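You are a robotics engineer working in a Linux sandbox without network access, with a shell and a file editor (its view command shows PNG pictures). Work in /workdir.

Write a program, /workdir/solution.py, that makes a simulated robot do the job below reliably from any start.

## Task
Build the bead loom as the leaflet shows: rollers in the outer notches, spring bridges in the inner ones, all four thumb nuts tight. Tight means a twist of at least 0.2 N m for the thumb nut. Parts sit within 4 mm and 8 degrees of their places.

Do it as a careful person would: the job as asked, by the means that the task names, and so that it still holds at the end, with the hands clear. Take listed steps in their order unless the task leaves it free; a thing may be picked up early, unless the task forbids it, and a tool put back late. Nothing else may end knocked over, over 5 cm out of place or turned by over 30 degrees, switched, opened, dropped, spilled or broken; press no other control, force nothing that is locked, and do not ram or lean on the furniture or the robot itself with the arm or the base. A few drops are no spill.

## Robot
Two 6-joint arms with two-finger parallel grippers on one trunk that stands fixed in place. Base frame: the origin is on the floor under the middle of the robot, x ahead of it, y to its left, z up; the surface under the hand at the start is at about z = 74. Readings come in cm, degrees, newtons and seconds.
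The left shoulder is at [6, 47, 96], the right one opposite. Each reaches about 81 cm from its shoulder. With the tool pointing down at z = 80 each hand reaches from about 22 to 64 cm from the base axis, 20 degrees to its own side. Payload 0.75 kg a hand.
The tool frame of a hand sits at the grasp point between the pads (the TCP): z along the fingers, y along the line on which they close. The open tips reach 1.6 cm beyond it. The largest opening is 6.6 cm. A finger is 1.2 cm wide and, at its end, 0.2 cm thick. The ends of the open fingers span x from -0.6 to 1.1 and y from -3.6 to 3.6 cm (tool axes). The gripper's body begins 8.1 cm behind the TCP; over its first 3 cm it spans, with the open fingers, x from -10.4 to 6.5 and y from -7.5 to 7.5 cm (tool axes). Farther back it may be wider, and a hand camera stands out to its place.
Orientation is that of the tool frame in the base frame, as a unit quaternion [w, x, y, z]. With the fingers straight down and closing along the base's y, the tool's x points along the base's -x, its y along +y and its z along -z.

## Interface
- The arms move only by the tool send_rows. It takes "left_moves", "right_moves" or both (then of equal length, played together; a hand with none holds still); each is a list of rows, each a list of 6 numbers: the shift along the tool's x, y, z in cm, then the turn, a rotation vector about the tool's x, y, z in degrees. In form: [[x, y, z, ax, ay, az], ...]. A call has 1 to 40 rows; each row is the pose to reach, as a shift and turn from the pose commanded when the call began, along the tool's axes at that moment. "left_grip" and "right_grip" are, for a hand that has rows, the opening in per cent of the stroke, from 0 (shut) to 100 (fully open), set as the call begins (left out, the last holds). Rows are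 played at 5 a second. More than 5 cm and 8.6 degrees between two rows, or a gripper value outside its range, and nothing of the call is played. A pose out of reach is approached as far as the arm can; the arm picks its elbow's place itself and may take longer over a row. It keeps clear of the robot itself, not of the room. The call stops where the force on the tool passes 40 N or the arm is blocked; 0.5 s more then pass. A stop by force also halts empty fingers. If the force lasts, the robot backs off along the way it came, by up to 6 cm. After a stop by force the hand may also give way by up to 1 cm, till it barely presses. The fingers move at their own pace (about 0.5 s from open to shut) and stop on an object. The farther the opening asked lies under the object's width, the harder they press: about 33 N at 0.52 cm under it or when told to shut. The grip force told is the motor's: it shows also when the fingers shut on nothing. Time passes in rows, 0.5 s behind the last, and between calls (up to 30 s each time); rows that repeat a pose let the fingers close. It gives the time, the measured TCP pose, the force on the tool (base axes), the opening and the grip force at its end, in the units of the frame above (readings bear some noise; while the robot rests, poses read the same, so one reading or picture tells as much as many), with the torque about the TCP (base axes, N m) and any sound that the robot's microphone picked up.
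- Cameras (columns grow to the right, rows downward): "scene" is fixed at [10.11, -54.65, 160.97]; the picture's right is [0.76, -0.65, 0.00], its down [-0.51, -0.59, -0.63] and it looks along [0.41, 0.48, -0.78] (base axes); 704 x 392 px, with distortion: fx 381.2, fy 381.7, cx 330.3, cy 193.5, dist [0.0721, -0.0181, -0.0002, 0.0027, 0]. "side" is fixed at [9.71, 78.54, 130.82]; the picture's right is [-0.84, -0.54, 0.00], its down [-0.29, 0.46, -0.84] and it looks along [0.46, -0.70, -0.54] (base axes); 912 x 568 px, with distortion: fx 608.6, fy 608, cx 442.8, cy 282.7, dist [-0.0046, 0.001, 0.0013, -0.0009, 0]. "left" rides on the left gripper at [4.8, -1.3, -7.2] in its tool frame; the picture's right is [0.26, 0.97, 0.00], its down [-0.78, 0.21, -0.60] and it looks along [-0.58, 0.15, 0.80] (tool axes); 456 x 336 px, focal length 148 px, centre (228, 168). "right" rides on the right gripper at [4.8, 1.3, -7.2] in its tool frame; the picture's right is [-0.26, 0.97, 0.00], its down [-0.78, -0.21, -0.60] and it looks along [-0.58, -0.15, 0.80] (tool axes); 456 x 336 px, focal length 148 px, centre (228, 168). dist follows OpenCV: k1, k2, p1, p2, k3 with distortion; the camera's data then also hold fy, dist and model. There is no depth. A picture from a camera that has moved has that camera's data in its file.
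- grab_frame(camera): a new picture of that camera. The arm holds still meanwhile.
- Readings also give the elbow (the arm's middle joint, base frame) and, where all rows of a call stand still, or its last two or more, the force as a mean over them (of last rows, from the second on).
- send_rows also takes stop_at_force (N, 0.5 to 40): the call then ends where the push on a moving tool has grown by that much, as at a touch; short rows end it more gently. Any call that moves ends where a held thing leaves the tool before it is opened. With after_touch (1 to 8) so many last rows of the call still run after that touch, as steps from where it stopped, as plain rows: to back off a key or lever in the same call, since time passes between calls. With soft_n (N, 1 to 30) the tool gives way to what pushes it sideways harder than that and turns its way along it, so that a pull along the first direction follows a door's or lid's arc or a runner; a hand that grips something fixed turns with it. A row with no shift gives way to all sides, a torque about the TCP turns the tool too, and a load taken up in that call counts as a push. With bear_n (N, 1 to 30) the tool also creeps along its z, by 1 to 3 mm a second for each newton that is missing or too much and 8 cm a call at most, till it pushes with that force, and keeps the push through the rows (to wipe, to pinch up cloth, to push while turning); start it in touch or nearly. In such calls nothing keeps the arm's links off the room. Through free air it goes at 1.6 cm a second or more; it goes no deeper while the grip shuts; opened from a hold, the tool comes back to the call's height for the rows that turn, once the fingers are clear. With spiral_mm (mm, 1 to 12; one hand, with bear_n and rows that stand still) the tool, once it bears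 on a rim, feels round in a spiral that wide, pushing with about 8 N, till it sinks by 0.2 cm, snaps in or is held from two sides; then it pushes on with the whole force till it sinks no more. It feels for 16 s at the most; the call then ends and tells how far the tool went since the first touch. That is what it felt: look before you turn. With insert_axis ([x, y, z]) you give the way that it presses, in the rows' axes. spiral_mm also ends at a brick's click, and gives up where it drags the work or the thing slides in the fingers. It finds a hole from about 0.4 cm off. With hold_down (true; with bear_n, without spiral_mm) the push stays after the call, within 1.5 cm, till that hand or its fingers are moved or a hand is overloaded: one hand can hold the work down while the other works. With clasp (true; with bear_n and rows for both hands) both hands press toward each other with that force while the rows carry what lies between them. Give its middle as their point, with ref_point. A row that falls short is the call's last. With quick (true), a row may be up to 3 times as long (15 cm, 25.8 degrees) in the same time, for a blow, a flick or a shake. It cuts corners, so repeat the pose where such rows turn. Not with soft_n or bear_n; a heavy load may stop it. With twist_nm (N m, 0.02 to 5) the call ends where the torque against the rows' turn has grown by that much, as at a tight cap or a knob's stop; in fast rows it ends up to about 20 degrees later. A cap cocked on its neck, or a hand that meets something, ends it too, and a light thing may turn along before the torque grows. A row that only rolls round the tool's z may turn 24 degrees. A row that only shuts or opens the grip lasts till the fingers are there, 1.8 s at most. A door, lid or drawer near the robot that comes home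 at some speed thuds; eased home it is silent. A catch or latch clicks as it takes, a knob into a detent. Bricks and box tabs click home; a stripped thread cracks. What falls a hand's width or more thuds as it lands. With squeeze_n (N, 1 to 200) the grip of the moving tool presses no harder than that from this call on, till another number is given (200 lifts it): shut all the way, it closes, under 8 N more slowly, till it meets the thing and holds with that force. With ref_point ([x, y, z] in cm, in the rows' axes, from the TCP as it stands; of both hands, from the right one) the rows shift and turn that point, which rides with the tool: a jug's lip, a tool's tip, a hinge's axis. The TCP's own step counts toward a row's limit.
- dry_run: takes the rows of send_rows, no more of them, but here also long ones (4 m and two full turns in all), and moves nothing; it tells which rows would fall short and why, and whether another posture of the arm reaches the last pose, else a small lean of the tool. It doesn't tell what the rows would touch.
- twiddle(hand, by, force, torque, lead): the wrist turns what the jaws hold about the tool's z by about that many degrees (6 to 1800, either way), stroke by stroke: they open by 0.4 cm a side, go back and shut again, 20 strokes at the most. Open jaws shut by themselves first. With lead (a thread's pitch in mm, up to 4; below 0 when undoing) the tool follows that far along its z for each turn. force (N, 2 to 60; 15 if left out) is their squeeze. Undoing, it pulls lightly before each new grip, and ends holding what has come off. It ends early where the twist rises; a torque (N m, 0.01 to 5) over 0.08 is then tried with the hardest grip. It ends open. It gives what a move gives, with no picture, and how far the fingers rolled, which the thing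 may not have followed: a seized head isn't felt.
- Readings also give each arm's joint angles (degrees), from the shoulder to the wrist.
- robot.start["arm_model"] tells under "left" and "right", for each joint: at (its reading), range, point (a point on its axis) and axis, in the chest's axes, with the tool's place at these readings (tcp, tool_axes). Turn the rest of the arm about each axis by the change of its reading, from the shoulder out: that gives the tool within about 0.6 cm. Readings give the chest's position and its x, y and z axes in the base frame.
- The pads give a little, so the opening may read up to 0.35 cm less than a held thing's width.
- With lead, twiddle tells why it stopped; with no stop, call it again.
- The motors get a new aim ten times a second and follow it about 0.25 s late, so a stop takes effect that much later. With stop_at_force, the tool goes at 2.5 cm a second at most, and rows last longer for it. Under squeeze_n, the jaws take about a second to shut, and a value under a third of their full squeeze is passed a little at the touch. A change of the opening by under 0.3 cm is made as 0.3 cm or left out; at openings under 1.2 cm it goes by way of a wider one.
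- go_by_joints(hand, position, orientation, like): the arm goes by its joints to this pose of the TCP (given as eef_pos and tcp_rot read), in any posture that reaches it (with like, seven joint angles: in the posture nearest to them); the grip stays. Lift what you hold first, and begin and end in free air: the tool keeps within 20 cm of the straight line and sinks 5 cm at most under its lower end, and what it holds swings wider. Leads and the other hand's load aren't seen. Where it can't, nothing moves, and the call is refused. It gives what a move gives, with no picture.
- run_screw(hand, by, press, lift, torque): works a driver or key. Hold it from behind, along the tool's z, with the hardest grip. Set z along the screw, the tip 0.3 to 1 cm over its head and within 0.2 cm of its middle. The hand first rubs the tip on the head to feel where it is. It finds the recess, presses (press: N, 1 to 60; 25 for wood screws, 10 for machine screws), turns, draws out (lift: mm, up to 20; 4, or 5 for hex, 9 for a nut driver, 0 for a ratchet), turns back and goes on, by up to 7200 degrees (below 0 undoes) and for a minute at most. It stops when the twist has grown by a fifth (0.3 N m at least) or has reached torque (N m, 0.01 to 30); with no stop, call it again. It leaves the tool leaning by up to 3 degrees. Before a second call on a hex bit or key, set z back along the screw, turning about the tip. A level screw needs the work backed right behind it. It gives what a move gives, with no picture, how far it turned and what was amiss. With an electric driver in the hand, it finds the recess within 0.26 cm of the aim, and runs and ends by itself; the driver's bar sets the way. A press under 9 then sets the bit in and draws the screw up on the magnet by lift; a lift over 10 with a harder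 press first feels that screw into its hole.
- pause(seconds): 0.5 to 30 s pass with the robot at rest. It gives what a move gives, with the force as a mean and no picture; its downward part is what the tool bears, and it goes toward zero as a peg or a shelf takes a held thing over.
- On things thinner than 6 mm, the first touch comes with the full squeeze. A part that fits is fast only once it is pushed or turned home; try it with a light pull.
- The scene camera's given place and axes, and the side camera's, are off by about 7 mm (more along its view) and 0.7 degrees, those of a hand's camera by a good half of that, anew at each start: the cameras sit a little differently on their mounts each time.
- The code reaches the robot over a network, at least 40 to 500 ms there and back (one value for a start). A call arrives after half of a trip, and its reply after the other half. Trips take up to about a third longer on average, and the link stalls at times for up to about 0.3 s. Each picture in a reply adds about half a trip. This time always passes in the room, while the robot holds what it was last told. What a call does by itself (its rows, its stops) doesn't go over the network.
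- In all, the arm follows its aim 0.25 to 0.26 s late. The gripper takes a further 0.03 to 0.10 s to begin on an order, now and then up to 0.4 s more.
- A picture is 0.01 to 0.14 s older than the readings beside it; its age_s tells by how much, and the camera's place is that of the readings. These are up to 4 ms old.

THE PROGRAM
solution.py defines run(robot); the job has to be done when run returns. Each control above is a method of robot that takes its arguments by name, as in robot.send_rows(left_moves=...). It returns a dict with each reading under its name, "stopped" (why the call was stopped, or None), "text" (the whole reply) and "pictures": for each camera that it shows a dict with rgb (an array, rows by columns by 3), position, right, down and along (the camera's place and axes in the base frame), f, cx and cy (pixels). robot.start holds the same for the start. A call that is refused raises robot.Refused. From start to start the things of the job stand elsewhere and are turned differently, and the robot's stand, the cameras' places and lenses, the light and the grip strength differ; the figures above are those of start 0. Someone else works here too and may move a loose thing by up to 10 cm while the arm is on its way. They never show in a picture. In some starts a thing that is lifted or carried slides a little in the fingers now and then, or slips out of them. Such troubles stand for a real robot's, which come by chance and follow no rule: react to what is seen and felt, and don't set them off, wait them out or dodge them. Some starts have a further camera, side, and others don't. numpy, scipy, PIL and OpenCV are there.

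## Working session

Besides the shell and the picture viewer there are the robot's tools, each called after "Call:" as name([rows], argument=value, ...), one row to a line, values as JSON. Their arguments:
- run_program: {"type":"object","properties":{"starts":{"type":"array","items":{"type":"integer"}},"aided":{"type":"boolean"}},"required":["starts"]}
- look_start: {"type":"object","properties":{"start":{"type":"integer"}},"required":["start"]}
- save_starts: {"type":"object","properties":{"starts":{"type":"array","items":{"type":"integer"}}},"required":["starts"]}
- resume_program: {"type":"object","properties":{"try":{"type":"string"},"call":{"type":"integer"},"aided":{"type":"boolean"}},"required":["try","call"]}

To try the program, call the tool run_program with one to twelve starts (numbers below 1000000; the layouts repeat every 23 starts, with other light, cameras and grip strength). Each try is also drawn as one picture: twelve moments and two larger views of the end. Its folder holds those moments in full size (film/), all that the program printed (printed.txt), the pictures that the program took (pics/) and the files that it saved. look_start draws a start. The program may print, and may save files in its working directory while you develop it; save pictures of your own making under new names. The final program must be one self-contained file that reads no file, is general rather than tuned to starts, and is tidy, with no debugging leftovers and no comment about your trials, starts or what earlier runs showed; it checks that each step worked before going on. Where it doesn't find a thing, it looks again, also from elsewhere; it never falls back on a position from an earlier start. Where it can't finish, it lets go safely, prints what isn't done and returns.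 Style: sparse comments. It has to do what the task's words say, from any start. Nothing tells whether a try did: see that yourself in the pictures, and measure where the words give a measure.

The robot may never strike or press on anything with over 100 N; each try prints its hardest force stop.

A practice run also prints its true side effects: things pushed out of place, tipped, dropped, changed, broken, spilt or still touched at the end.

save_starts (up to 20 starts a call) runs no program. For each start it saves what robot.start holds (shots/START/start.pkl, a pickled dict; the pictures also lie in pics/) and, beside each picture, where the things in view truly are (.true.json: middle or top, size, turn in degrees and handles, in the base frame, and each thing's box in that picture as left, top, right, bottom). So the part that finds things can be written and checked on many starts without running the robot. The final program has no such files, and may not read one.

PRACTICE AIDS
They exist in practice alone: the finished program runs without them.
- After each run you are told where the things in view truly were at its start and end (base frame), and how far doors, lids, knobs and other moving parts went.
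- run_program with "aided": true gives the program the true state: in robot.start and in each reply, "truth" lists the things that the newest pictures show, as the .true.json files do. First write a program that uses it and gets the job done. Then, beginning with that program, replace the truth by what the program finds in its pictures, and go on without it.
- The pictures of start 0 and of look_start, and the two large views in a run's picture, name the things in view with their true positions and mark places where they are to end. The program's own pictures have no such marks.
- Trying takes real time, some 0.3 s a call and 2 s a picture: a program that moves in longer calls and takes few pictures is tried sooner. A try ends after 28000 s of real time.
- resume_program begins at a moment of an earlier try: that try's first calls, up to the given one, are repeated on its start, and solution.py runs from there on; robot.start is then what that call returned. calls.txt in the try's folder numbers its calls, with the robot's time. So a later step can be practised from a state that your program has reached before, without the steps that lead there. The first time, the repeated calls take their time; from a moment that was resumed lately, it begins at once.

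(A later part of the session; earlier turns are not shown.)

```bash
cd /workdir && ls -la . src exp tools runs | head -120 && wc -l src/*.py exp/*.py tools/*.py
```

```text
.:
total 52
drwxr-xr-x 10 agent agent 4096 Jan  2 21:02 .
drwxr-xr-x 22 root  root  4096 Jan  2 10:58 ..
drwxr-xr-x  2 agent agent 4096 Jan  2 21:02 exp
drwxr-xr-x  2 agent agent 4096 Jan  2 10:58 pics
drwxr-xr-x 17 agent agent 4096 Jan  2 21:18 runs
drwxr-xr-x 34 agent agent 4096 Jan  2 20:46 shots
-rw-r--r--  1 agent agent 6589 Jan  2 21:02 solution.py
drwxr-xr-x  2 agent agent 4096 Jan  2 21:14 src
drwxr-xr-x  3 agent agent 4096 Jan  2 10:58 start0
drwxr-xr-x  2 agent agent 4096 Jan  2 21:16 tools
drwxr-xr-x  2 agent agent 4096 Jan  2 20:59 view

exp:
total 16
drwxr-xr-x  2 agent agent 4096 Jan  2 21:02 .
drwxr-xr-x 10 agent agent 4096 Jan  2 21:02 ..
-rw-r--r--  1 agent agent 2500 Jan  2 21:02 arm0.py
-rw-r--r--  1 agent agent 2646 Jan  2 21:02 collect.py

runs:
total 68
drwxr-xr-x 17 agent agent 4096 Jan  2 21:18 .
drwxr-xr-x 10 agent agent 4096 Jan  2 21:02 ..
drwxr-xr-x  3 agent agent 4096 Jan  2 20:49 003_start6
drwxr-xr-x  4 agent agent 4096 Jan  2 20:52 004_start0
drwxr-xr-x  4 agent agent 4096 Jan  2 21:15 005_start2
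drwxr-xr-x  4 agent agent 4096 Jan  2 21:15 005_start4
drwxr-xr-x  4 agent agent 4096 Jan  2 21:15 005_start6
drwxr-xr-x  4 agent agent 4096 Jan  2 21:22 006_start0
drwxr-xr-x  4 agent agent 4096 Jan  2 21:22 006_start11
drwxr-xr-x  4 agent agent 4096 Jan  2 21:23 006_start12
drwxr-xr-x  4 agent agent 4096 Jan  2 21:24 006_start13
drwxr-xr-x  4 agent agent 4096 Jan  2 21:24 006_start18
drwxr-xr-x  4 agent agent 4096 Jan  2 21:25 006_start20
drwxr-xr-x  4 agent agent 4096 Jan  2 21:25 006_start22
drwxr-xr-x  4 agent agent 4096 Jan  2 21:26 006_start3
drwxr-xr-x  4 agent agent 4096 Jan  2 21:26 006_start7
drwxr-xr-x  4 agent agent 4096 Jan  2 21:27 006_start8

src:
total 36
drwxr-xr-x  2 agent agent  4096 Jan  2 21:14 .
drwxr-xr-x 10 agent agent  4096 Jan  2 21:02 ..
-rw-r--r--  1 agent agent  1443 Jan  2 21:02 a_math.py
-rw-r--r--  1 agent agent  5863 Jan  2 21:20 b_shapes.py
-rw-r--r--  1 agent agent  3001 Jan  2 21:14 c_arm.py
-rw-r--r--  1 agent agent 12275 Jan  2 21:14 e_fit.py

tools:
total 68
drwxr-xr-x  2 agent agent 4096 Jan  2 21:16 .
drwxr-xr-x 10 agent agent 4096 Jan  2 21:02 ..
-rw-r--r--  1 agent agent  954 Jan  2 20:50 common.py
-rw-r--r--  1 agent agent 2355 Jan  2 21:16 dims.py
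-rw-r--r--  1 agent agent 1887 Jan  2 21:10 fing.py
-rw-r--r--  1 agent agent 5048 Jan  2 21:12 fing2.py
-rw-r--r--  1 agent agent 1898 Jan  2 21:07 fitcams.py
-rw-r--r--  1 agent agent 2065 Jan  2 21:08 kin.py
-rw-r--r--  1 agent agent 7629 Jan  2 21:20 label0.py
-rw-r--r--  1 agent agent 2810 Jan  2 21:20 lib.py
-rw-r--r--  1 agent agent 4145 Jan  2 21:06 lib0.py
-rw-r--r--  1 agent agent 5621 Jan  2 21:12 mounts.pkl
-rw-r--r--  1 agent agent 1330 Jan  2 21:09 ortho.py
   66 src/a_math.py
  116 src/b_shapes.py
   65 src/c_arm.py
  260 src/e_fit.py
   45 exp/arm0.py
   43 exp/collect.py
   19 tools/common.py
   37 tools/dims.py
   30 tools/fing.py
   89 tools/fing2.py
   33 tools/fitcams.py
   31 tools/kin.py
   98 tools/label0.py
   42 tools/lib.py
   76 tools/lib0.py
   20 tools/ortho.py
 1070 total
```

```bash
cd /workdir && cat src/a_math.py src/b_shapes.py src/c_arm.py
```

```text
import base64
import itertools
import zlib

import cv2
import numpy as np
from scipy.spatial.transform import Rotation

X, Y, Z = np.eye(3)


def unit(v):
    return v / (np.linalg.norm(v, axis=-1, keepdims=True) + 1e-12)


def rot(v):
    """Rotation matrix of a rotation vector in degrees."""
    return cv2.Rodrigues(np.radians(np.asarray(v, float)))[0]


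def rotvec(R):
    return np.degrees(Rotation.from_matrix(R[:3, :3]).as_rotvec())


def pose(p=(0, 0, 0), R=None):
    T = np.eye(4)
    T[:3, 3] = p
    if R is not None:
        T[:3, :3] = R
    return T


def inv(T):
    return pose(-T[:3, :3].T @ T[:3, 3], T[:3, :3].T)


def apply(T, P):
    return np.asarray(P, float) @ T[:3, :3].T + T[:3, 3]


def shifted(T, d):
    return pose(T[:3, 3] + d, T[:3, :3])


def frame(y, z):
    """Axes with exactly this z and with y as near to the given one as can be."""
    z = unit(np.asarray(z, float))
    x = unit(np.cross(y, z))
    return np.column_stack([x, np.cross(z, x), z])


def angle(a, b):
    return np.degrees(np.arctan2(np.linalg.norm(np.cross(a, b)), np.dot(a, b)))


def gap(A, B):
    return np.linalg.norm(A[:3, 3] - B[:3, 3]), np.linalg.norm(rotvec(A[:3, :3].T @ B[:3, :3]))


def heading(deg):
    return np.array([np.cos(np.radians(deg)), np.sin(np.radians(deg)), 0.0])


def downward(yaw):
    """Tool axes with the fingers down and the camera looking along this heading."""
    return frame(heading(yaw + 90), -Z)


# ---------------------------------------------------------------- shapes (cm)

class Shape:
    """A union of boxes (low, high) and rods (axis, centre, radius, half length), with the edges that show."""

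    def __init__(self, boxes=(), rods=(), holes=(), step=0.25):
        self.boxes = np.array(boxes, float).reshape(-1, 2, 3)
        self.rods = [(a, np.array(c, float), r, h) for a, c, r, h in rods]
        self.step = step
        edges = [self.creases()] if len(boxes) else []
        for a, c, r, h in self.rods:
            edges += [self.ring(a, c + s * h * np.eye(3)[a], r) for s in (-1, 1)]
        edges += [self.ring(2, np.array(c, float), r) for c, r in holes]
        self.edges = np.vstack(edges)
        self.low, self.high = self.edges[:, :3].min(0), self.edges[:, :3].max(0)
        self.middle = (self.low + self.high) / 2
        self.radius = np.linalg.norm(self.high - self.low) / 2

    def along(self, a, b):
        n = max(1, round(np.linalg.norm(b - a) / self.step))
        return np.hstack([a + np.outer((np.arange(n) + 0.5) / n, b - a), np.tile((b - a) / n, (n, 1))])

    def ring(self, axis, centre, radius):
        n = max(10, round(2 * np.pi * radius / self.step))
        t = np.arange(n)[:, None] * 2 * np.pi / n
        u, v = np.eye(3)[axis - 2], np.eye(3)[axis - 1]
        return np.hstack([centre + radius * (np.cos(t) * u + np.sin(t) * v),
                          2 * np.pi * radius / n * (np.cos(t) * v - np.sin(t) * u)])

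    def creases(self):
        cuts = [np.unique(self.boxes[:, :, i].round(4)) for i in range(3)]
        out = []
        for a in range(3):
            u, v, w = np.eye(3)[[a - 2, a - 1, a]]
            probes = 0.01 * np.array([u + v, u - v, -u - v, v - u])
            for s, t, i in itertools.product(cuts[a - 2], cuts[a - 1], range(len(cuts[a]) - 1)):
                p, q = (s * u + t * v + c * w for c in cuts[a][i:i + 2])
                P = ((p + q) / 2 + probes)[:, None]
                if ((P > self.boxes[:, 0]) & (P < self.boxes[:, 1])).all(2).any(1).sum() % 2:
                    out.append(self.along(p, q))
        return np.vstack(out)

    def outline(self, eye):
        """Points and tangents of all edges, with the rods' contours as seen from the eye."""
        out = [self.edges]
        for a, c, r, h in self.rods:
            w = np.eye(3)[a]
            v = (eye - c) * (1 - w)
            k = r / (np.linalg.norm(v) + 1e-9)
            for s in (-1, 1) if k < 1 else ():
                p = c + r * (k * unit(v) + s * np.sqrt(1 - k * k) * np.cross(w, unit(v)))
                out.append(self.along(p - h * w, p + h * w))
        return np.vstack(out)

    def hit(self, eye, D, shrink=0.0):
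        """Where the rays eye + t D first enter the shape; inf where they miss it."""
        D = np.where(np.abs(D) < 1e-9, 1e-9, D)
        best = np.full(len(D), np.inf)
        for low, high in self.boxes:
            a, b = (low + shrink - eye) / D, (high - shrink - eye) / D
            t0, t1 = np.minimum(a, b).max(1), np.maximum(a, b).min(1)
            best = np.where((t0 < t1) & (t0 > 0), np.minimum(best, t0), best)
        for k, c, r, h in self.rods:
            e, flat = eye - c, 1 - np.eye(3)[k]
            A, B = (D * D) @ flat, D @ (e * flat)
            root = np.sqrt(np.maximum(B * B - A * (e * e @ flat - (r - shrink) ** 2), 0))
            a, b = (shrink - h - e[k]) / D[:, k], (h - shrink - e[k]) / D[:, k]
            t0 = np.maximum((-B - root) / A, np.minimum(a, b))
            t1 = np.minimum((root - B) / A, np.maximum(a, b))
            best = np.where((t0 < t1) & (t0 > 0), np.minimum(best, t0), best)
        return best

    def distance(self, P):
        """Signed distance of points from the surface."""
        q = [np.maximum(low - P, P - high) for low, high in self.boxes]
        for k, c, r, h in self.rods:
            e = P - c
            q.append(np.stack([np.hypot(e[:, k - 1], e[:, k - 2]) - r, np.abs(e[:, k]) - h,
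                               np.full(len(P), -9.0)], 1))
        q = np.array(q)
        return (np.linalg.norm(np.maximum(q, 0), axis=2) + np.minimum(q.max(2), 0)).min(0)


def block(x, y, z):
    """A box from three spans; a single number is a half width."""
    return np.array([(-s, s) if np.isscalar(s) else sorted(s) for s in (x, y, z)]).T


TABLE, MAT = 74.0, 0.8
STUD_X, STUD_Y, STUD_TOP, PLATE, POCKET = 10.0, 4.8, 8.9, 1.8, 1.4
NOTCH_X, NOTCH_Z, SEAT_Z = 1.88, 4.12, 4.9
LEAFLET_LEAN = 30.0
SIGNS = (-1, 1)

SHAPES = {
    'base': Shape(
        [block(14.5, 6.7, (0, POCKET)), block(14.5, STUD_Y - 1.0, (0, PLATE)), block(STUD_X - 3.6, 6.7, (0, PLATE))]
        + [block(14.5, (s * (STUD_Y + 1.0), s * 6.7), (0, PLATE)) for s in SIGNS]
        + [block((s * (STUD_X + 3.6), s * 14.5), 6.7, (0, PLATE)) for s in SIGNS],
        [(2, (s * STUD_X, t * STUD_Y, (STUD_TOP + POCKET) / 2), 0.25, (STUD_TOP - POCKET) / 2)
         for s in SIGNS for t in SIGNS], step=0.45),
    'mat': Shape([block(11.8, 10.4, (0, MAT - 0.1)), block(11.4, 10.0, (0, MAT))], step=0.7),
    'leaflet': Shape([block((0, 0.2), 21.0, (0, 29.8))], step=1.0),
    'cheek': Shape(
        [block(3.5, 0.9, (0, NOTCH_Z)), block(NOTCH_X - 0.48, 0.9, (0, SEAT_Z))]
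        + [block((s * (NOTCH_X + 0.48), s * 3.5), 0.9, (0, SEAT_Z)) for s in SIGNS]
        + [block((s * 3.1, s * 3.5), 0.9, (0, 5.5)) for s in SIGNS],
        holes=[((0, 0, SEAT_Z), 0.34), ((0, 0, 0), 0.34)]),
    'roller': Shape(rods=[(0, (0, 0, 0), 1.1, 3.7), (0, (0, 0, 0), 0.39, 6.0)]),
    'bridge': Shape([block(3.72, 0.6, (0, 2.4)), block(5.8, 0.4, (0, 0.8))], [(0, (0, 0, 2.62), 0.28, 3.2)]),
    'bar': Shape([block(2.9, 0.9, (0, 1.1))], holes=[((0, 0, 1.1), 0.34), ((0, 0, 0), 0.34)]),
    'nut': Shape(rods=[(2, (0, 0, 0.9), 1.27, 0.5), (2, (0, 0, 0.2), 0.7, 0.2)],
                 holes=[((0, 0, 1.4), 0.3), ((0, 0, 0), 0.3)], step=0.2),
}


# ---------------------------------------------------------------- arm geometry

TIP = np.array([0.34, 0.0, 1.6])
OPEN = 6.6


def finger(opening, side, lengths):
    """Corners of one finger's cross-sections at these distances from its end."""
    return np.array([[x, side * (opening / 2 + y), TIP[2] - s] for s in lengths
                     for x, y in ((-0.146 - 0.353 * s, 0.096 * s), (0.828 + 0.204 * s, 0.096 * s),
                                  (0.828 + 0.204 * s, 0.16 + 0.42 * s), (-0.146 - 0.353 * s, 0.16 + 0.42 * s))])


class Chain:
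    """An arm's kinematics, and the slack between the pose that it reads and its true one."""

    FLANGE = np.column_stack([-Z, Y, X])
    # joint offsets, sag of three joints, shoulder place, tool shift and lean
    SLACK = np.array([1.5, 1.5, 2.0, 3.5, 3.5, 3.5, 0.4, 0.4, 0.6, 0.3, 0.3, 0.5, 0.08, 0.08, 0.15, 0.2, 0.2])

    def __init__(self, start, name):
        model = start['arm_model'][name]
        P = np.array(model['point'])
        self.name, self.side = name, 1 if name == 'left' else -1
        self.shoulder = P[1] + start['chest position']
        self.links = [np.linalg.norm(v) for v in (P[3] - P[1], P[5] - P[3], model['tcp'] - P[5])]
        self.slack = np.zeros(len(self.SLACK))
        self.mount = None

    def joints(self, T):
        a, b, c = self.links
        w = T[:3, 3] - c * T[:3, 2] - self.shoulder
        d = np.linalg.norm(w)
        waist = np.arctan2(w[1], w[0])
        lift = -np.arcsin(w[2] / d) - np.arccos(np.clip((d * d + a * a - b * b) / (2 * d * a), -1, 1))
        elbow = np.arccos(np.clip((d * d - a * a - b * b) / (2 * a * b), -1, 1))
        W = (rot(Z * np.degrees(waist)) @ rot(Y * np.degrees(lift + elbow))).T @ T[:3, :3] @ self.FLANGE.T
        return np.degrees([waist, lift, elbow, np.arctan2(W[1, 0], -W[2, 0]),
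                           np.arccos(np.clip(W[0, 0], -1, 1)), np.arctan2(W[0, 1], W[0, 2])])

    def forward(self, q):
        upper = rot(Z * q[0]) @ rot(Y * q[1])
        fore = upper @ rot(Y * q[2])
        hand = fore @ rot(X * q[3]) @ rot(Y * q[4]) @ rot(X * q[5])
        return pose(self.shoulder + np.array([upper[:, 0], fore[:, 0], hand[:, 0]]).T @ self.links, hand @ self.FLANGE)

    def stretch(self, T):
        return np.linalg.norm(T[:3, 3] - self.links[2] * T[:3, 2] - self.shoulder)

    def true(self, reading, slack=None):
        s = self.slack if slack is None else slack
        q = self.joints(reading)
        upper, fore, hand = np.cos(np.radians([q[1], q[1] + q[2], q[1] + q[2] + q[4]]))
        q = q + s[:6] + [0, s[6] * 2 * (upper + fore - 1.6), s[7] * 3 * (fore - 0.9), 0, s[8] * hand, 0]
        return shifted(self.forward(q), s[9:12]) @ pose(s[12:15], rot([s[15], s[16], 0]))

    def aim(self, T):
        """The reading at which the tool truly is at T."""
        A = T
        for _ in range(3):
            B = self.true(A)
            A = pose(A[:3, 3] + T[:3, 3] - B[:3, 3], T[:3, :3] @ B[:3, :3].T @ A[:3, :3])
        return A
```

```bash
cd /workdir && cat src/e_fit.py exp/arm0.py exp/collect.py
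```

```text
# ---------------------------------------------------------------- fitting shapes to pictures

CLASSES = ['other', 'table', 'mat', 'leaflet', 'base', 'cheek', 'roller', 'bridge', 'bar', 'nut', 'finger']
CLASS = {name: i for i, name in enumerate(CLASSES)}
ORIGIN = np.array([45.0, 0.0, TABLE])
VIEW_PLAY = np.array([0.2, 0.2, 0.2, 0.5, 0.5, 0.4])


def screw(T, x, about=ORIGIN):
    R = rot(x[3:])
    return pose(about + R @ (T[:3, 3] - about) + x[:3], R @ T[:3, :3])


def lever(point):
    """Turns a small motion about ORIGIN into the same motion about this point."""
    A = np.eye(6)
    A[:3, 3:] = np.radians(np.cross(np.eye(3), point - ORIGIN)).T
    return A


def offset(A, B, point=(0, 0, 0)):
    """Shift (of a point that rides along) and turn that lead from pose A to pose B."""
    return np.r_[apply(B, point) - apply(A, point), rotvec(B[:3, :3] @ A[:3, :3].T)]


def sample(image, u):
    u = u.astype(np.float32)
    return cv2.remap(image, u[..., 0], u[..., 1], cv2.INTER_LINEAR, borderMode=cv2.BORDER_REPLICATE)


def best_peak(g, steps, liking):
    """Per row, the place and height of the best liked peak of g."""
    top = (g[:, 1:-1] >= g[:, :-2]) & (g[:, 1:-1] > g[:, 2:])
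    j = (top * liking[:, 1:-1]).argmax(1) + 1
    i = np.arange(len(j))
    a, b, c = g[i, j - 1], g[i, j], g[i, j + 1]
    fine = np.clip(0.5 * (a - c) / np.minimum(a - 2 * b + c, -1e-6), -0.5, 0.5)
    return steps[j] + fine * (steps[1] - steps[0]), b * top[i, j - 1]


class Body:
    """A thing with its pose T: in the room, or relative to the body or the arm that it is on."""

    def __init__(self, kind, T, on=None):
        self.kind, self.shape, self.T, self.on = kind, SHAPES[kind], T, on

    def pose(self, view=None):
        if self.on is None:
            return self.T
        if isinstance(self.on, Body):
            return self.on.T @ self.T
        return (view.tool if view is not None and view.arm is self.on else self.on.tool()) @ self.T

    def centre(self):
        return apply(self.pose(), self.shape.middle)


class View:
    """A hand camera's picture, with what each pixel shows and the tool's pose as far as it is known."""

    def __init__(self, picture, arm, reading, opening, prob):
        self.arm, self.reading, self.opening, self.prob = arm, reading, opening, prob
        self.f, self.centre = picture['f'], np.array([picture['cx'], picture['cy']])
        self.rgb = picture['rgb'].astype(np.float32)
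        self.size = np.array(self.rgb.shape[1::-1])
        self.clear = cv2.erode(1 - prob[CLASS['finger']], np.ones((4, 4)))
        self.tool = arm.true(reading)

    def camera(self):
        return self.tool @ self.arm.mount

    def project(self, P, camera=None):
        Q = apply(inv(self.camera() if camera is None else camera), P)
        return self.f * Q[..., :2] / np.maximum(Q[..., 2:], 0.5) + self.centre, Q[..., 2]

    def inside(self, u, depth, margin=2):
        return (depth > 1.5) & (u >= margin).all(-1) & (u < self.size - 1 - margin).all(-1)

    def rays(self, u):
        return np.concatenate([(u - self.centre) / self.f, np.ones_like(u[..., :1])], -1) @ self.camera()[:3, :3].T

    def edges(self, body, others):
        """The body's visible edge points: place, pixel, normal, length in pixels, and whether on its outline."""
        C, T = self.camera(), body.pose(self)
        eye = apply(inv(T), C[:3, 3])
        E = body.shape.outline(eye)
        P = apply(T, E[:, :3])
        u, depth = self.project(P, C)
        keep = self.inside(u, depth)
        keep[keep] = body.shape.hit(eye, E[keep, :3] - eye, 0.03) > 1
        D = P - C[:3, 3]
        towards = unit(D)
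        for other in others:
            if other is not body and keep.any():
                S = other.pose(self)
                near = np.linalg.norm(np.cross(towards, apply(S, other.shape.middle) - C[:3, 3]), axis=1)
                m = keep & (near < other.shape.radius)
                if m.any():
                    keep[m] = other.shape.hit(apply(inv(S), C[:3, 3]), D[m] @ S[:3, :3], 0.05) > 0.99
        E, P, u = E[keep], P[keep], u[keep]
        t = (self.project(P + 0.1 * E[:, 3:] @ T[:3, :3].T, C)[0] - u) * 10
        n = unit(t[:, ::-1] * [1, -1])
        hits = np.isfinite(body.shape.hit(eye, self.rays(np.vstack([u + 0.6 * n, u - 0.6 * n])) @ T[:3, :3]))
        ahead, behind = hits.reshape(2, -1)
        n[ahead & ~behind] *= -1
        return P, u, n, np.linalg.norm(t, axis=1), ahead != behind

    def match(self, body, others, reach):
        """How far the picture's edges lie from the body's: rows of d(pixel)/d(motion), gaps, weights, lengths."""
        P, u, n, length, rim = self.edges(body, others)
        coarse = reach > 4
        if coarse:
            P, u, n, length, rim = P[rim], u[rim], n[rim], length[rim], rim[rim]
        if not len(P):
            return np.zeros((0, 6)), np.zeros(0), np.zeros(0), np.zeros(0)
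        steps = np.arange(-reach - 1, reach + 1.01, 1.0 if coarse else 0.5)
        line = u[:, None] + steps[:, None] * n[:, None]
        clear = sample(self.clear, line)
        own = sample(self.prob[CLASS[body.kind]], line)
        g = np.maximum(own[:, :-2] - own[:, 2:], 0) * rim[:, None] * (1.0 if coarse else 0.4)
        if not coarse:
            beside = n[:, None, ::-1] * [1, -1]
            colour = sum(sample(self.rgb, line + k * beside) for k in (-1, 0, 1)) / 3
            change = colour[:, 2:] - colour[:, :-2]
            change = change + 1.5 * (change - change.mean(2, keepdims=True))
            g = g + np.linalg.norm(change, axis=2) / (colour.mean((1, 2))[:, None] + 25)
        g = g * clear[:, 1:-1]
        d, height = best_peak(g, steps[1:-1], np.sqrt(np.minimum(g, 0.6)) * np.exp(-(steps[1:-1] / reach) ** 2 * 1.4))
        length = np.minimum(length, 4) / 3 * clear[:, len(steps) // 2]
        C = self.camera()
        Q = apply(inv(C), P)
        J = (n @ C[:3, :2].T - (n * Q[:, :2]).sum(1, keepdims=True) / Q[:, 2:] * C[:3, 2]) * self.f / Q[:, 2:]
        return np.hstack([J, np.radians(np.cross(P - ORIGIN, J))]), d, length * np.clip((height - 0.04) / 0.14, 0, 1), length

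    def support(self, body, others):
        """How much of the body's visible edge length the picture bears out, and that length."""
        _, d, weight, length = self.match(body, others, 2)
        return weight @ np.exp(-d * d / 1.0), length.sum()


def adjust(views, bodies, priors, reaches, scene=None, play=1.0, calibrate=False):
    """Moves the views and the bodies in priors {body: (pose, spreads, axes)} till the bodies' edges fit the pictures.

    With play 0 the views stay; with calibrate the arms' slack is fitted too. Gives each free body's covariance.
    """
    scene = bodies if scene is None else scene
    arms = list(dict.fromkeys(v.arm for v in views)) if calibrate else []
    slots, size = {}, 0
    for thing, n in [(b, 6) for b in priors] + [(v, 6) for v in views if play] + [(a, len(Chain.SLACK)) for a in arms]:
        slots[thing], size = np.arange(size, size + n), size + n
    for reach in reaches:
        H0, g0 = np.zeros((size, size)), np.zeros(size)

        def lean_on(index, A, error, spread):
            H0[np.ix_(index, index)] += A.T @ (A / spread[:, None] ** 2)
            g0[index] += A.T @ (error / spread ** 2)

        for body, (T, spread, axes) in priors.items():
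            K = np.kron(np.eye(2), axes.T)
            carrier = body.pose(views[0]) @ inv(body.T)
            now = carrier @ body.T
            lean_on(slots[body], K @ lever(apply(now, body.shape.middle)),
                    K @ offset(now, carrier @ T, body.shape.middle), np.array(spread, float))
        for v in views if play else ():
            expected = v.arm.true(v.reading)
            index, A = slots[v], lever(apply(v.tool, -8 * Z))
            if calibrate:
                moved = [offset(expected, v.arm.true(v.reading, v.arm.slack + 0.01 * e), -8 * Z) * -100
                         for e in np.eye(len(Chain.SLACK))]
                index, A = np.r_[index, slots[v.arm]], np.hstack([A, np.transpose(moved)])
            lean_on(index, A, offset(v.tool, expected, -8 * Z), VIEW_PLAY * play)
        for a in arms:
            lean_on(slots[a], np.eye(len(a.slack)), -a.slack, Chain.SLACK)

        terms = []
        for v, body in itertools.product(views, bodies):
            movers = [(body, 1), (body.on, 1), (v, -1)] if not isinstance(body.on, Chain) else [(body, 1)]
            movers = [(m, s) for m, s in movers if m in slots and not isinstance(m, Chain)]
            if movers:
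                J, d, weight, _ = v.match(body, scene, reach)
                if weight.any():
                    terms.append((np.concatenate([slots[m] for m, _ in movers]),
                                  np.hstack([s * J for _, s in movers]), d, weight))
        x = np.zeros(size)
        for scale in (0.6, 0.35, 0.25):
            H, g = H0.copy(), g0.copy()
            for index, A, d, weight in terms:
                w = weight / (1 + ((d - A @ x[index]) / (scale * reach + 0.1)) ** 2) / (0.8 + 0.3 * reach) ** 2
                H[np.ix_(index, index)] += A.T @ (A * w[:, None])
                g[index] += A.T @ (w * d)
            x = np.linalg.solve(H, g)
        moved = {b: inv(b.pose(views[0]) @ inv(b.T)) @ screw(b.pose(views[0]), x[slots[b]]) for b in priors}
        for body, T in moved.items():
            body.T = T
        for v in views if play else ():
            v.tool = screw(v.tool, x[slots[v]])
        for a in arms:
            a.slack = a.slack + x[slots[a]]
    cover = np.linalg.inv(H)
    levers = {b: lever(apply(b.pose(views[0]), b.shape.middle)) for b in priors}
    return {b: A @ cover[np.ix_(slots[b], slots[b])] @ A.T for b, A in levers.items()}


def find_mount(views, given):
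    """Where the camera truly sits on the hand, from the outlines of the fingers."""
    sides = [(0, 1), (1, 2), (2, 3), (3, 0), (0, 4), (1, 5), (2, 6), (3, 7)]

    def outline(v):
        ends = []
        for s in SIGNS:
            V = finger(v.opening, s, (0, 4.2))
            ring = cv2.convexHull(v.project(V, given)[0].astype(np.float32), returnPoints=False).ravel()
            ends += [V[[a, b]] for a, b in zip(ring, np.roll(ring, -1)) if (a, b) in sides or (b, a) in sides]
        P, D = [], []
        for a, b in ends:
            pixels = np.linalg.norm(np.diff(v.project(np.array([a, b]), given)[0], axis=0))
            share = np.arange(2, pixels - 1.9, 2.0) / pixels
            P.append(a + np.outer(share, b - a))
            D.append(np.tile(b - a, (len(share), 1)))
        P, D = np.vstack(P), np.vstack(D)
        t = v.project(P + 0.01 * D, given)[0] - v.project(P, given)[0]
        return P, unit(t[:, ::-1] * [1, -1])

    def camera(x):
        return screw(given, x, given[:3, 3])

    marks = [(v, *outline(v)) for v in views]
    v, P, n = marks[0]
    dark = cv2.GaussianBlur(v.prob[CLASS['finger']], (0, 0), 1.5)

    def contrast(x):
        u = v.project(P, camera(x))[0]
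        return (sample(dark, (u - 3 * n)[None]) - sample(dark, (u + 3 * n)[None])).sum()

    x = max((np.r_[d, 0, 0, 0] for d in itertools.product(np.arange(-1.25, 1.3, 0.25), repeat=3)), key=contrast)
    spread = np.array([0.4, 0.4, 0.4, 0.25, 0.25, 0.25])
    for reach in (6, 4, 3, 2, 2):
        H, g = np.diag(spread ** -2), -x / spread ** 2
        for v, P, n in marks:
            u = v.project(P, camera(x))[0]
            steps = np.arange(-reach - 1, reach + 1.01, 0.5)
            grey = sample(v.rgb, u[:, None] + steps[:, None] * n[:, None]).mean(2)
            rise = grey[:, 2:] - grey[:, :-2]
            d, height = best_peak(rise, steps[1:-1], rise / (grey[:, :-2] + 30))
            A = np.transpose([((v.project(P, camera(x + 0.01 * e))[0] - u) * n).sum(1) * 100 for e in np.eye(6)])
            w = (height > 12) / (1 + (d / (0.3 * reach)) ** 2) / 4
            H, g = H + A.T @ (A * w[:, None]), g + A.T @ (w * d)
        x = x + np.linalg.solve(H, g)
    return camera(x)


def given_mount(picture, reading):
    return inv(reading) @ pose(picture['position'], frame(picture['down'], picture['along']))


def reading_of(state, name):
    w, x, y, z = state[name + '_tcp_rot']
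    return pose(state[name + '_eef_pos'], Rotation.from_quat([x, y, z, w]).as_matrix())
import pickle, time
np.set_printoptions(precision=2,suppress=True,linewidth=200)
class Arm0:
    def __init__(s,bot,name):
        s.bot,s.name=bot,name; m=bot.robot.start['arm_model'][name]; P=np.array(m['point'])
        s.side=1 if name=='left' else -1
        s.shoulder=P[1]+bot.robot.start['chest position']
        s.l1,s.l2,s.l3=[np.linalg.norm(v) for v in (P[3]-P[1],P[5]-P[3],np.array(m['tcp'])-P[5])]
    def read(s):
        r=s.bot.state;q=r[s.name+'_tcp_rot']
        return pose(r[s.name+'_eef_pos'],Rotation.from_quat([*q[1:],q[0]]).as_matrix())
    def posture(s,T):
        z=T[:3,2];w=T[:3,3]-s.l3*z-s.shoulder;d=np.linalg.norm(w);n=unit(np.cross(Z,w))
        c=np.clip((d*d+s.l2**2-s.l1**2)/(2*d*s.l2),-1,1)
        f=rot(n*np.degrees(np.arccos(c)))@w/d;ax=unit(np.cross(f,z))
        return d,angle(n,ax),angle(f,z),np.degrees(np.arctan2(np.cross(ax,T[:3,1])@z,ax@T[:3,1]))
    def can(s,T):
        d,a,b,c=s.posture(T);return 20<d<59 and a<100 and 15<b<118 and abs(c)<168
    def move(s,T,hold=2,step=4,turn=8,**k):
        A=s.read();r0,r1=s.posture(A)[3],s.posture(T)[3]
        n=int(max(1,np.linalg.norm(T[:3,3]-A[:3,3])/step,angle(A[:3,2],T[:3,2])/turn))
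        while True:
            P=[A]
            for t in np.arange(1,n+1)/n:
                B=pose(A[:3,3]*(1-t)+T[:3,3]*t,frame(P[-1][:3,1],A[:3,2]*(1-t)+T[:3,2]*t))
                P.append(B@pose(R=rot(Z*(r0+(r1-r0)*t-s.posture(B)[3]))))
            g=np.array([gap(a,b) for a,b in zip(P,P[1:])]).max(0)
            if g[0]<=step+.01 and g[1]<=turn+.01: break
            n+=1
        P=P[1:]+[P[-1]]*hold
        for i in range(0,len(P),40):
            rows=[np.r_[(inv(A)@B)[:3,3],rotvec(inv(A)@B)].tolist() for B in P[i:i+40]]
            r=s.bot.call('send_rows',**{s.name+'_moves':rows},**{(s.name+'_grip' if a=='grip' else a):b for a,b in k.items()})
            A=P[i:i+40][-1]
            if r['stopped']: print('STOP',r['stopped']);break
        return r
class Bot0:
    def __init__(s,robot):
        s.robot=robot;s.state=dict(robot.start);s.log=[];s.arms={n:Arm0(s,n) for n in('left','right')}
    def call(s,f,**k):
        r=getattr(s.robot,f)(**k);s.state.update(r);return r
    def pic(s,cam,**extra):
        r=s.call('grab_frame',camera=cam)
        s.log.append(dict(cam=cam,pic=r['pictures'][cam],truth=r.get('truth'),state={k:v for k,v in s.state.items() if k not in('pictures','truth','text')},**extra));return r['pictures'][cam]
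    def dump(s): pickle.dump(s.log,open('log.pkl','wb'))
def run(robot):
    b=Bot0(robot);rng=np.random.default_rng(int(abs(robot.start['pictures']['scene']['position'][0])*100))
    T=robot.start['truth'];base=[t for t in T if t['name']=='loom base'][0];by=base['centre'][1]
    for a in b.arms.values(): a.move(pose([33,a.side*38,100],downward(0)))
    b.pic('scene')
    for a in b.arms.values():
        own=[t for t in T if (t['centre'][1]-by)*a.side>0 and t is not base]
        ys=[]
        for i in range(7): ys.append(('far',None))
        ys+=[('base',None)]*5+[('near',own[i]) for i in rng.permutation(len(own))]*2
        poses=[]
        for kind,t in ys:
            for tries in range(300):
                yaw=rng.uniform(-120,120)-a.side*25 if kind!='far' else rng.uniform(-50,50)
                tilt=rng.normal(0,8,3)*[1,1,0]
                R=rot(tilt)@downward(yaw)
                if kind=='far': p=np.array([rng.uniform(32,54),by+a.side*rng.uniform(0,48),rng.uniform(88,101)])
                elif kind=='base': p=np.array(base['centre'])*[1,1,0]+[*rng.uniform(-12,12,2),rng.uniform(86.5,92)]
                else:
                    c=np.array(t['centre']);e=unit((c-a.shoulder)*[1,1,0]);dist=np.linalg.norm((c-a.shoulder)[:2])
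                    R=rot(np.cross(e,Z)*np.clip((dist-54)*2.5,0,40)*rng.uniform(.5,1))@R
                    p=c-R[:,2]*rng.uniform(4,11)-R[:,0]*rng.uniform(0,5)+rng.normal(0,1,3)
                P=pose(p,R)
                tips=apply(P,[[0,3.6,1.6],[0,-3.6,1.6],[0,0,1.6]]);body=apply(P,[[x,y,z] for x,y,z in[(-10.4,0,-9),(6.5,0,-7),(0,7.5,-8),(0,-7.5,-8)]])
                ok=a.can(P) and tips[:,2].min()>78.5 and body[:,2].min()>85.5
                for o in T:
                    r=max(o['size'][:2])/2+2.5
                    if (np.linalg.norm(tips[:,:2]-o['centre'][:2],axis=1)<r).any() and tips[:,2].min()<o['foot_top_z'][1]+2.2: ok=False
                allp=np.vstack([tips,body])
                if ((allp[:,0]>58)&(abs(allp[:,1]-by)<27)).any(): ok=False
                if (tips[:,1].min()<by-36) and tips[:,2].min()<85: ok=False
                if ok: poses.append((P,yaw));break
        cur=None
        while poses:
            A=a.read();i=int(np.argmin([gap(A,P)[0]/4+abs(a.posture(A)[3]-a.posture(P)[3])/8 for P,_ in poses]));P,_=poses.pop(i)
            lift=lambda M: shifted(M,Z*max(0,87.5-M[2,3])-Z*0) 
            if A[2,3]<87 : a.move(lift(A),hold=0)
            if P[2,3]<87: a.move(lift(P),hold=0)
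            a.move(P,grip=float(rng.choice([100,100,70,45,20,0])))
            b.pic(a.name)
        a.move(shifted(a.read(),Z*6),hold=0)
        a.move(pose([33,a.side*38,100],downward(0)))
    b.dump();print(len(b.log))
```

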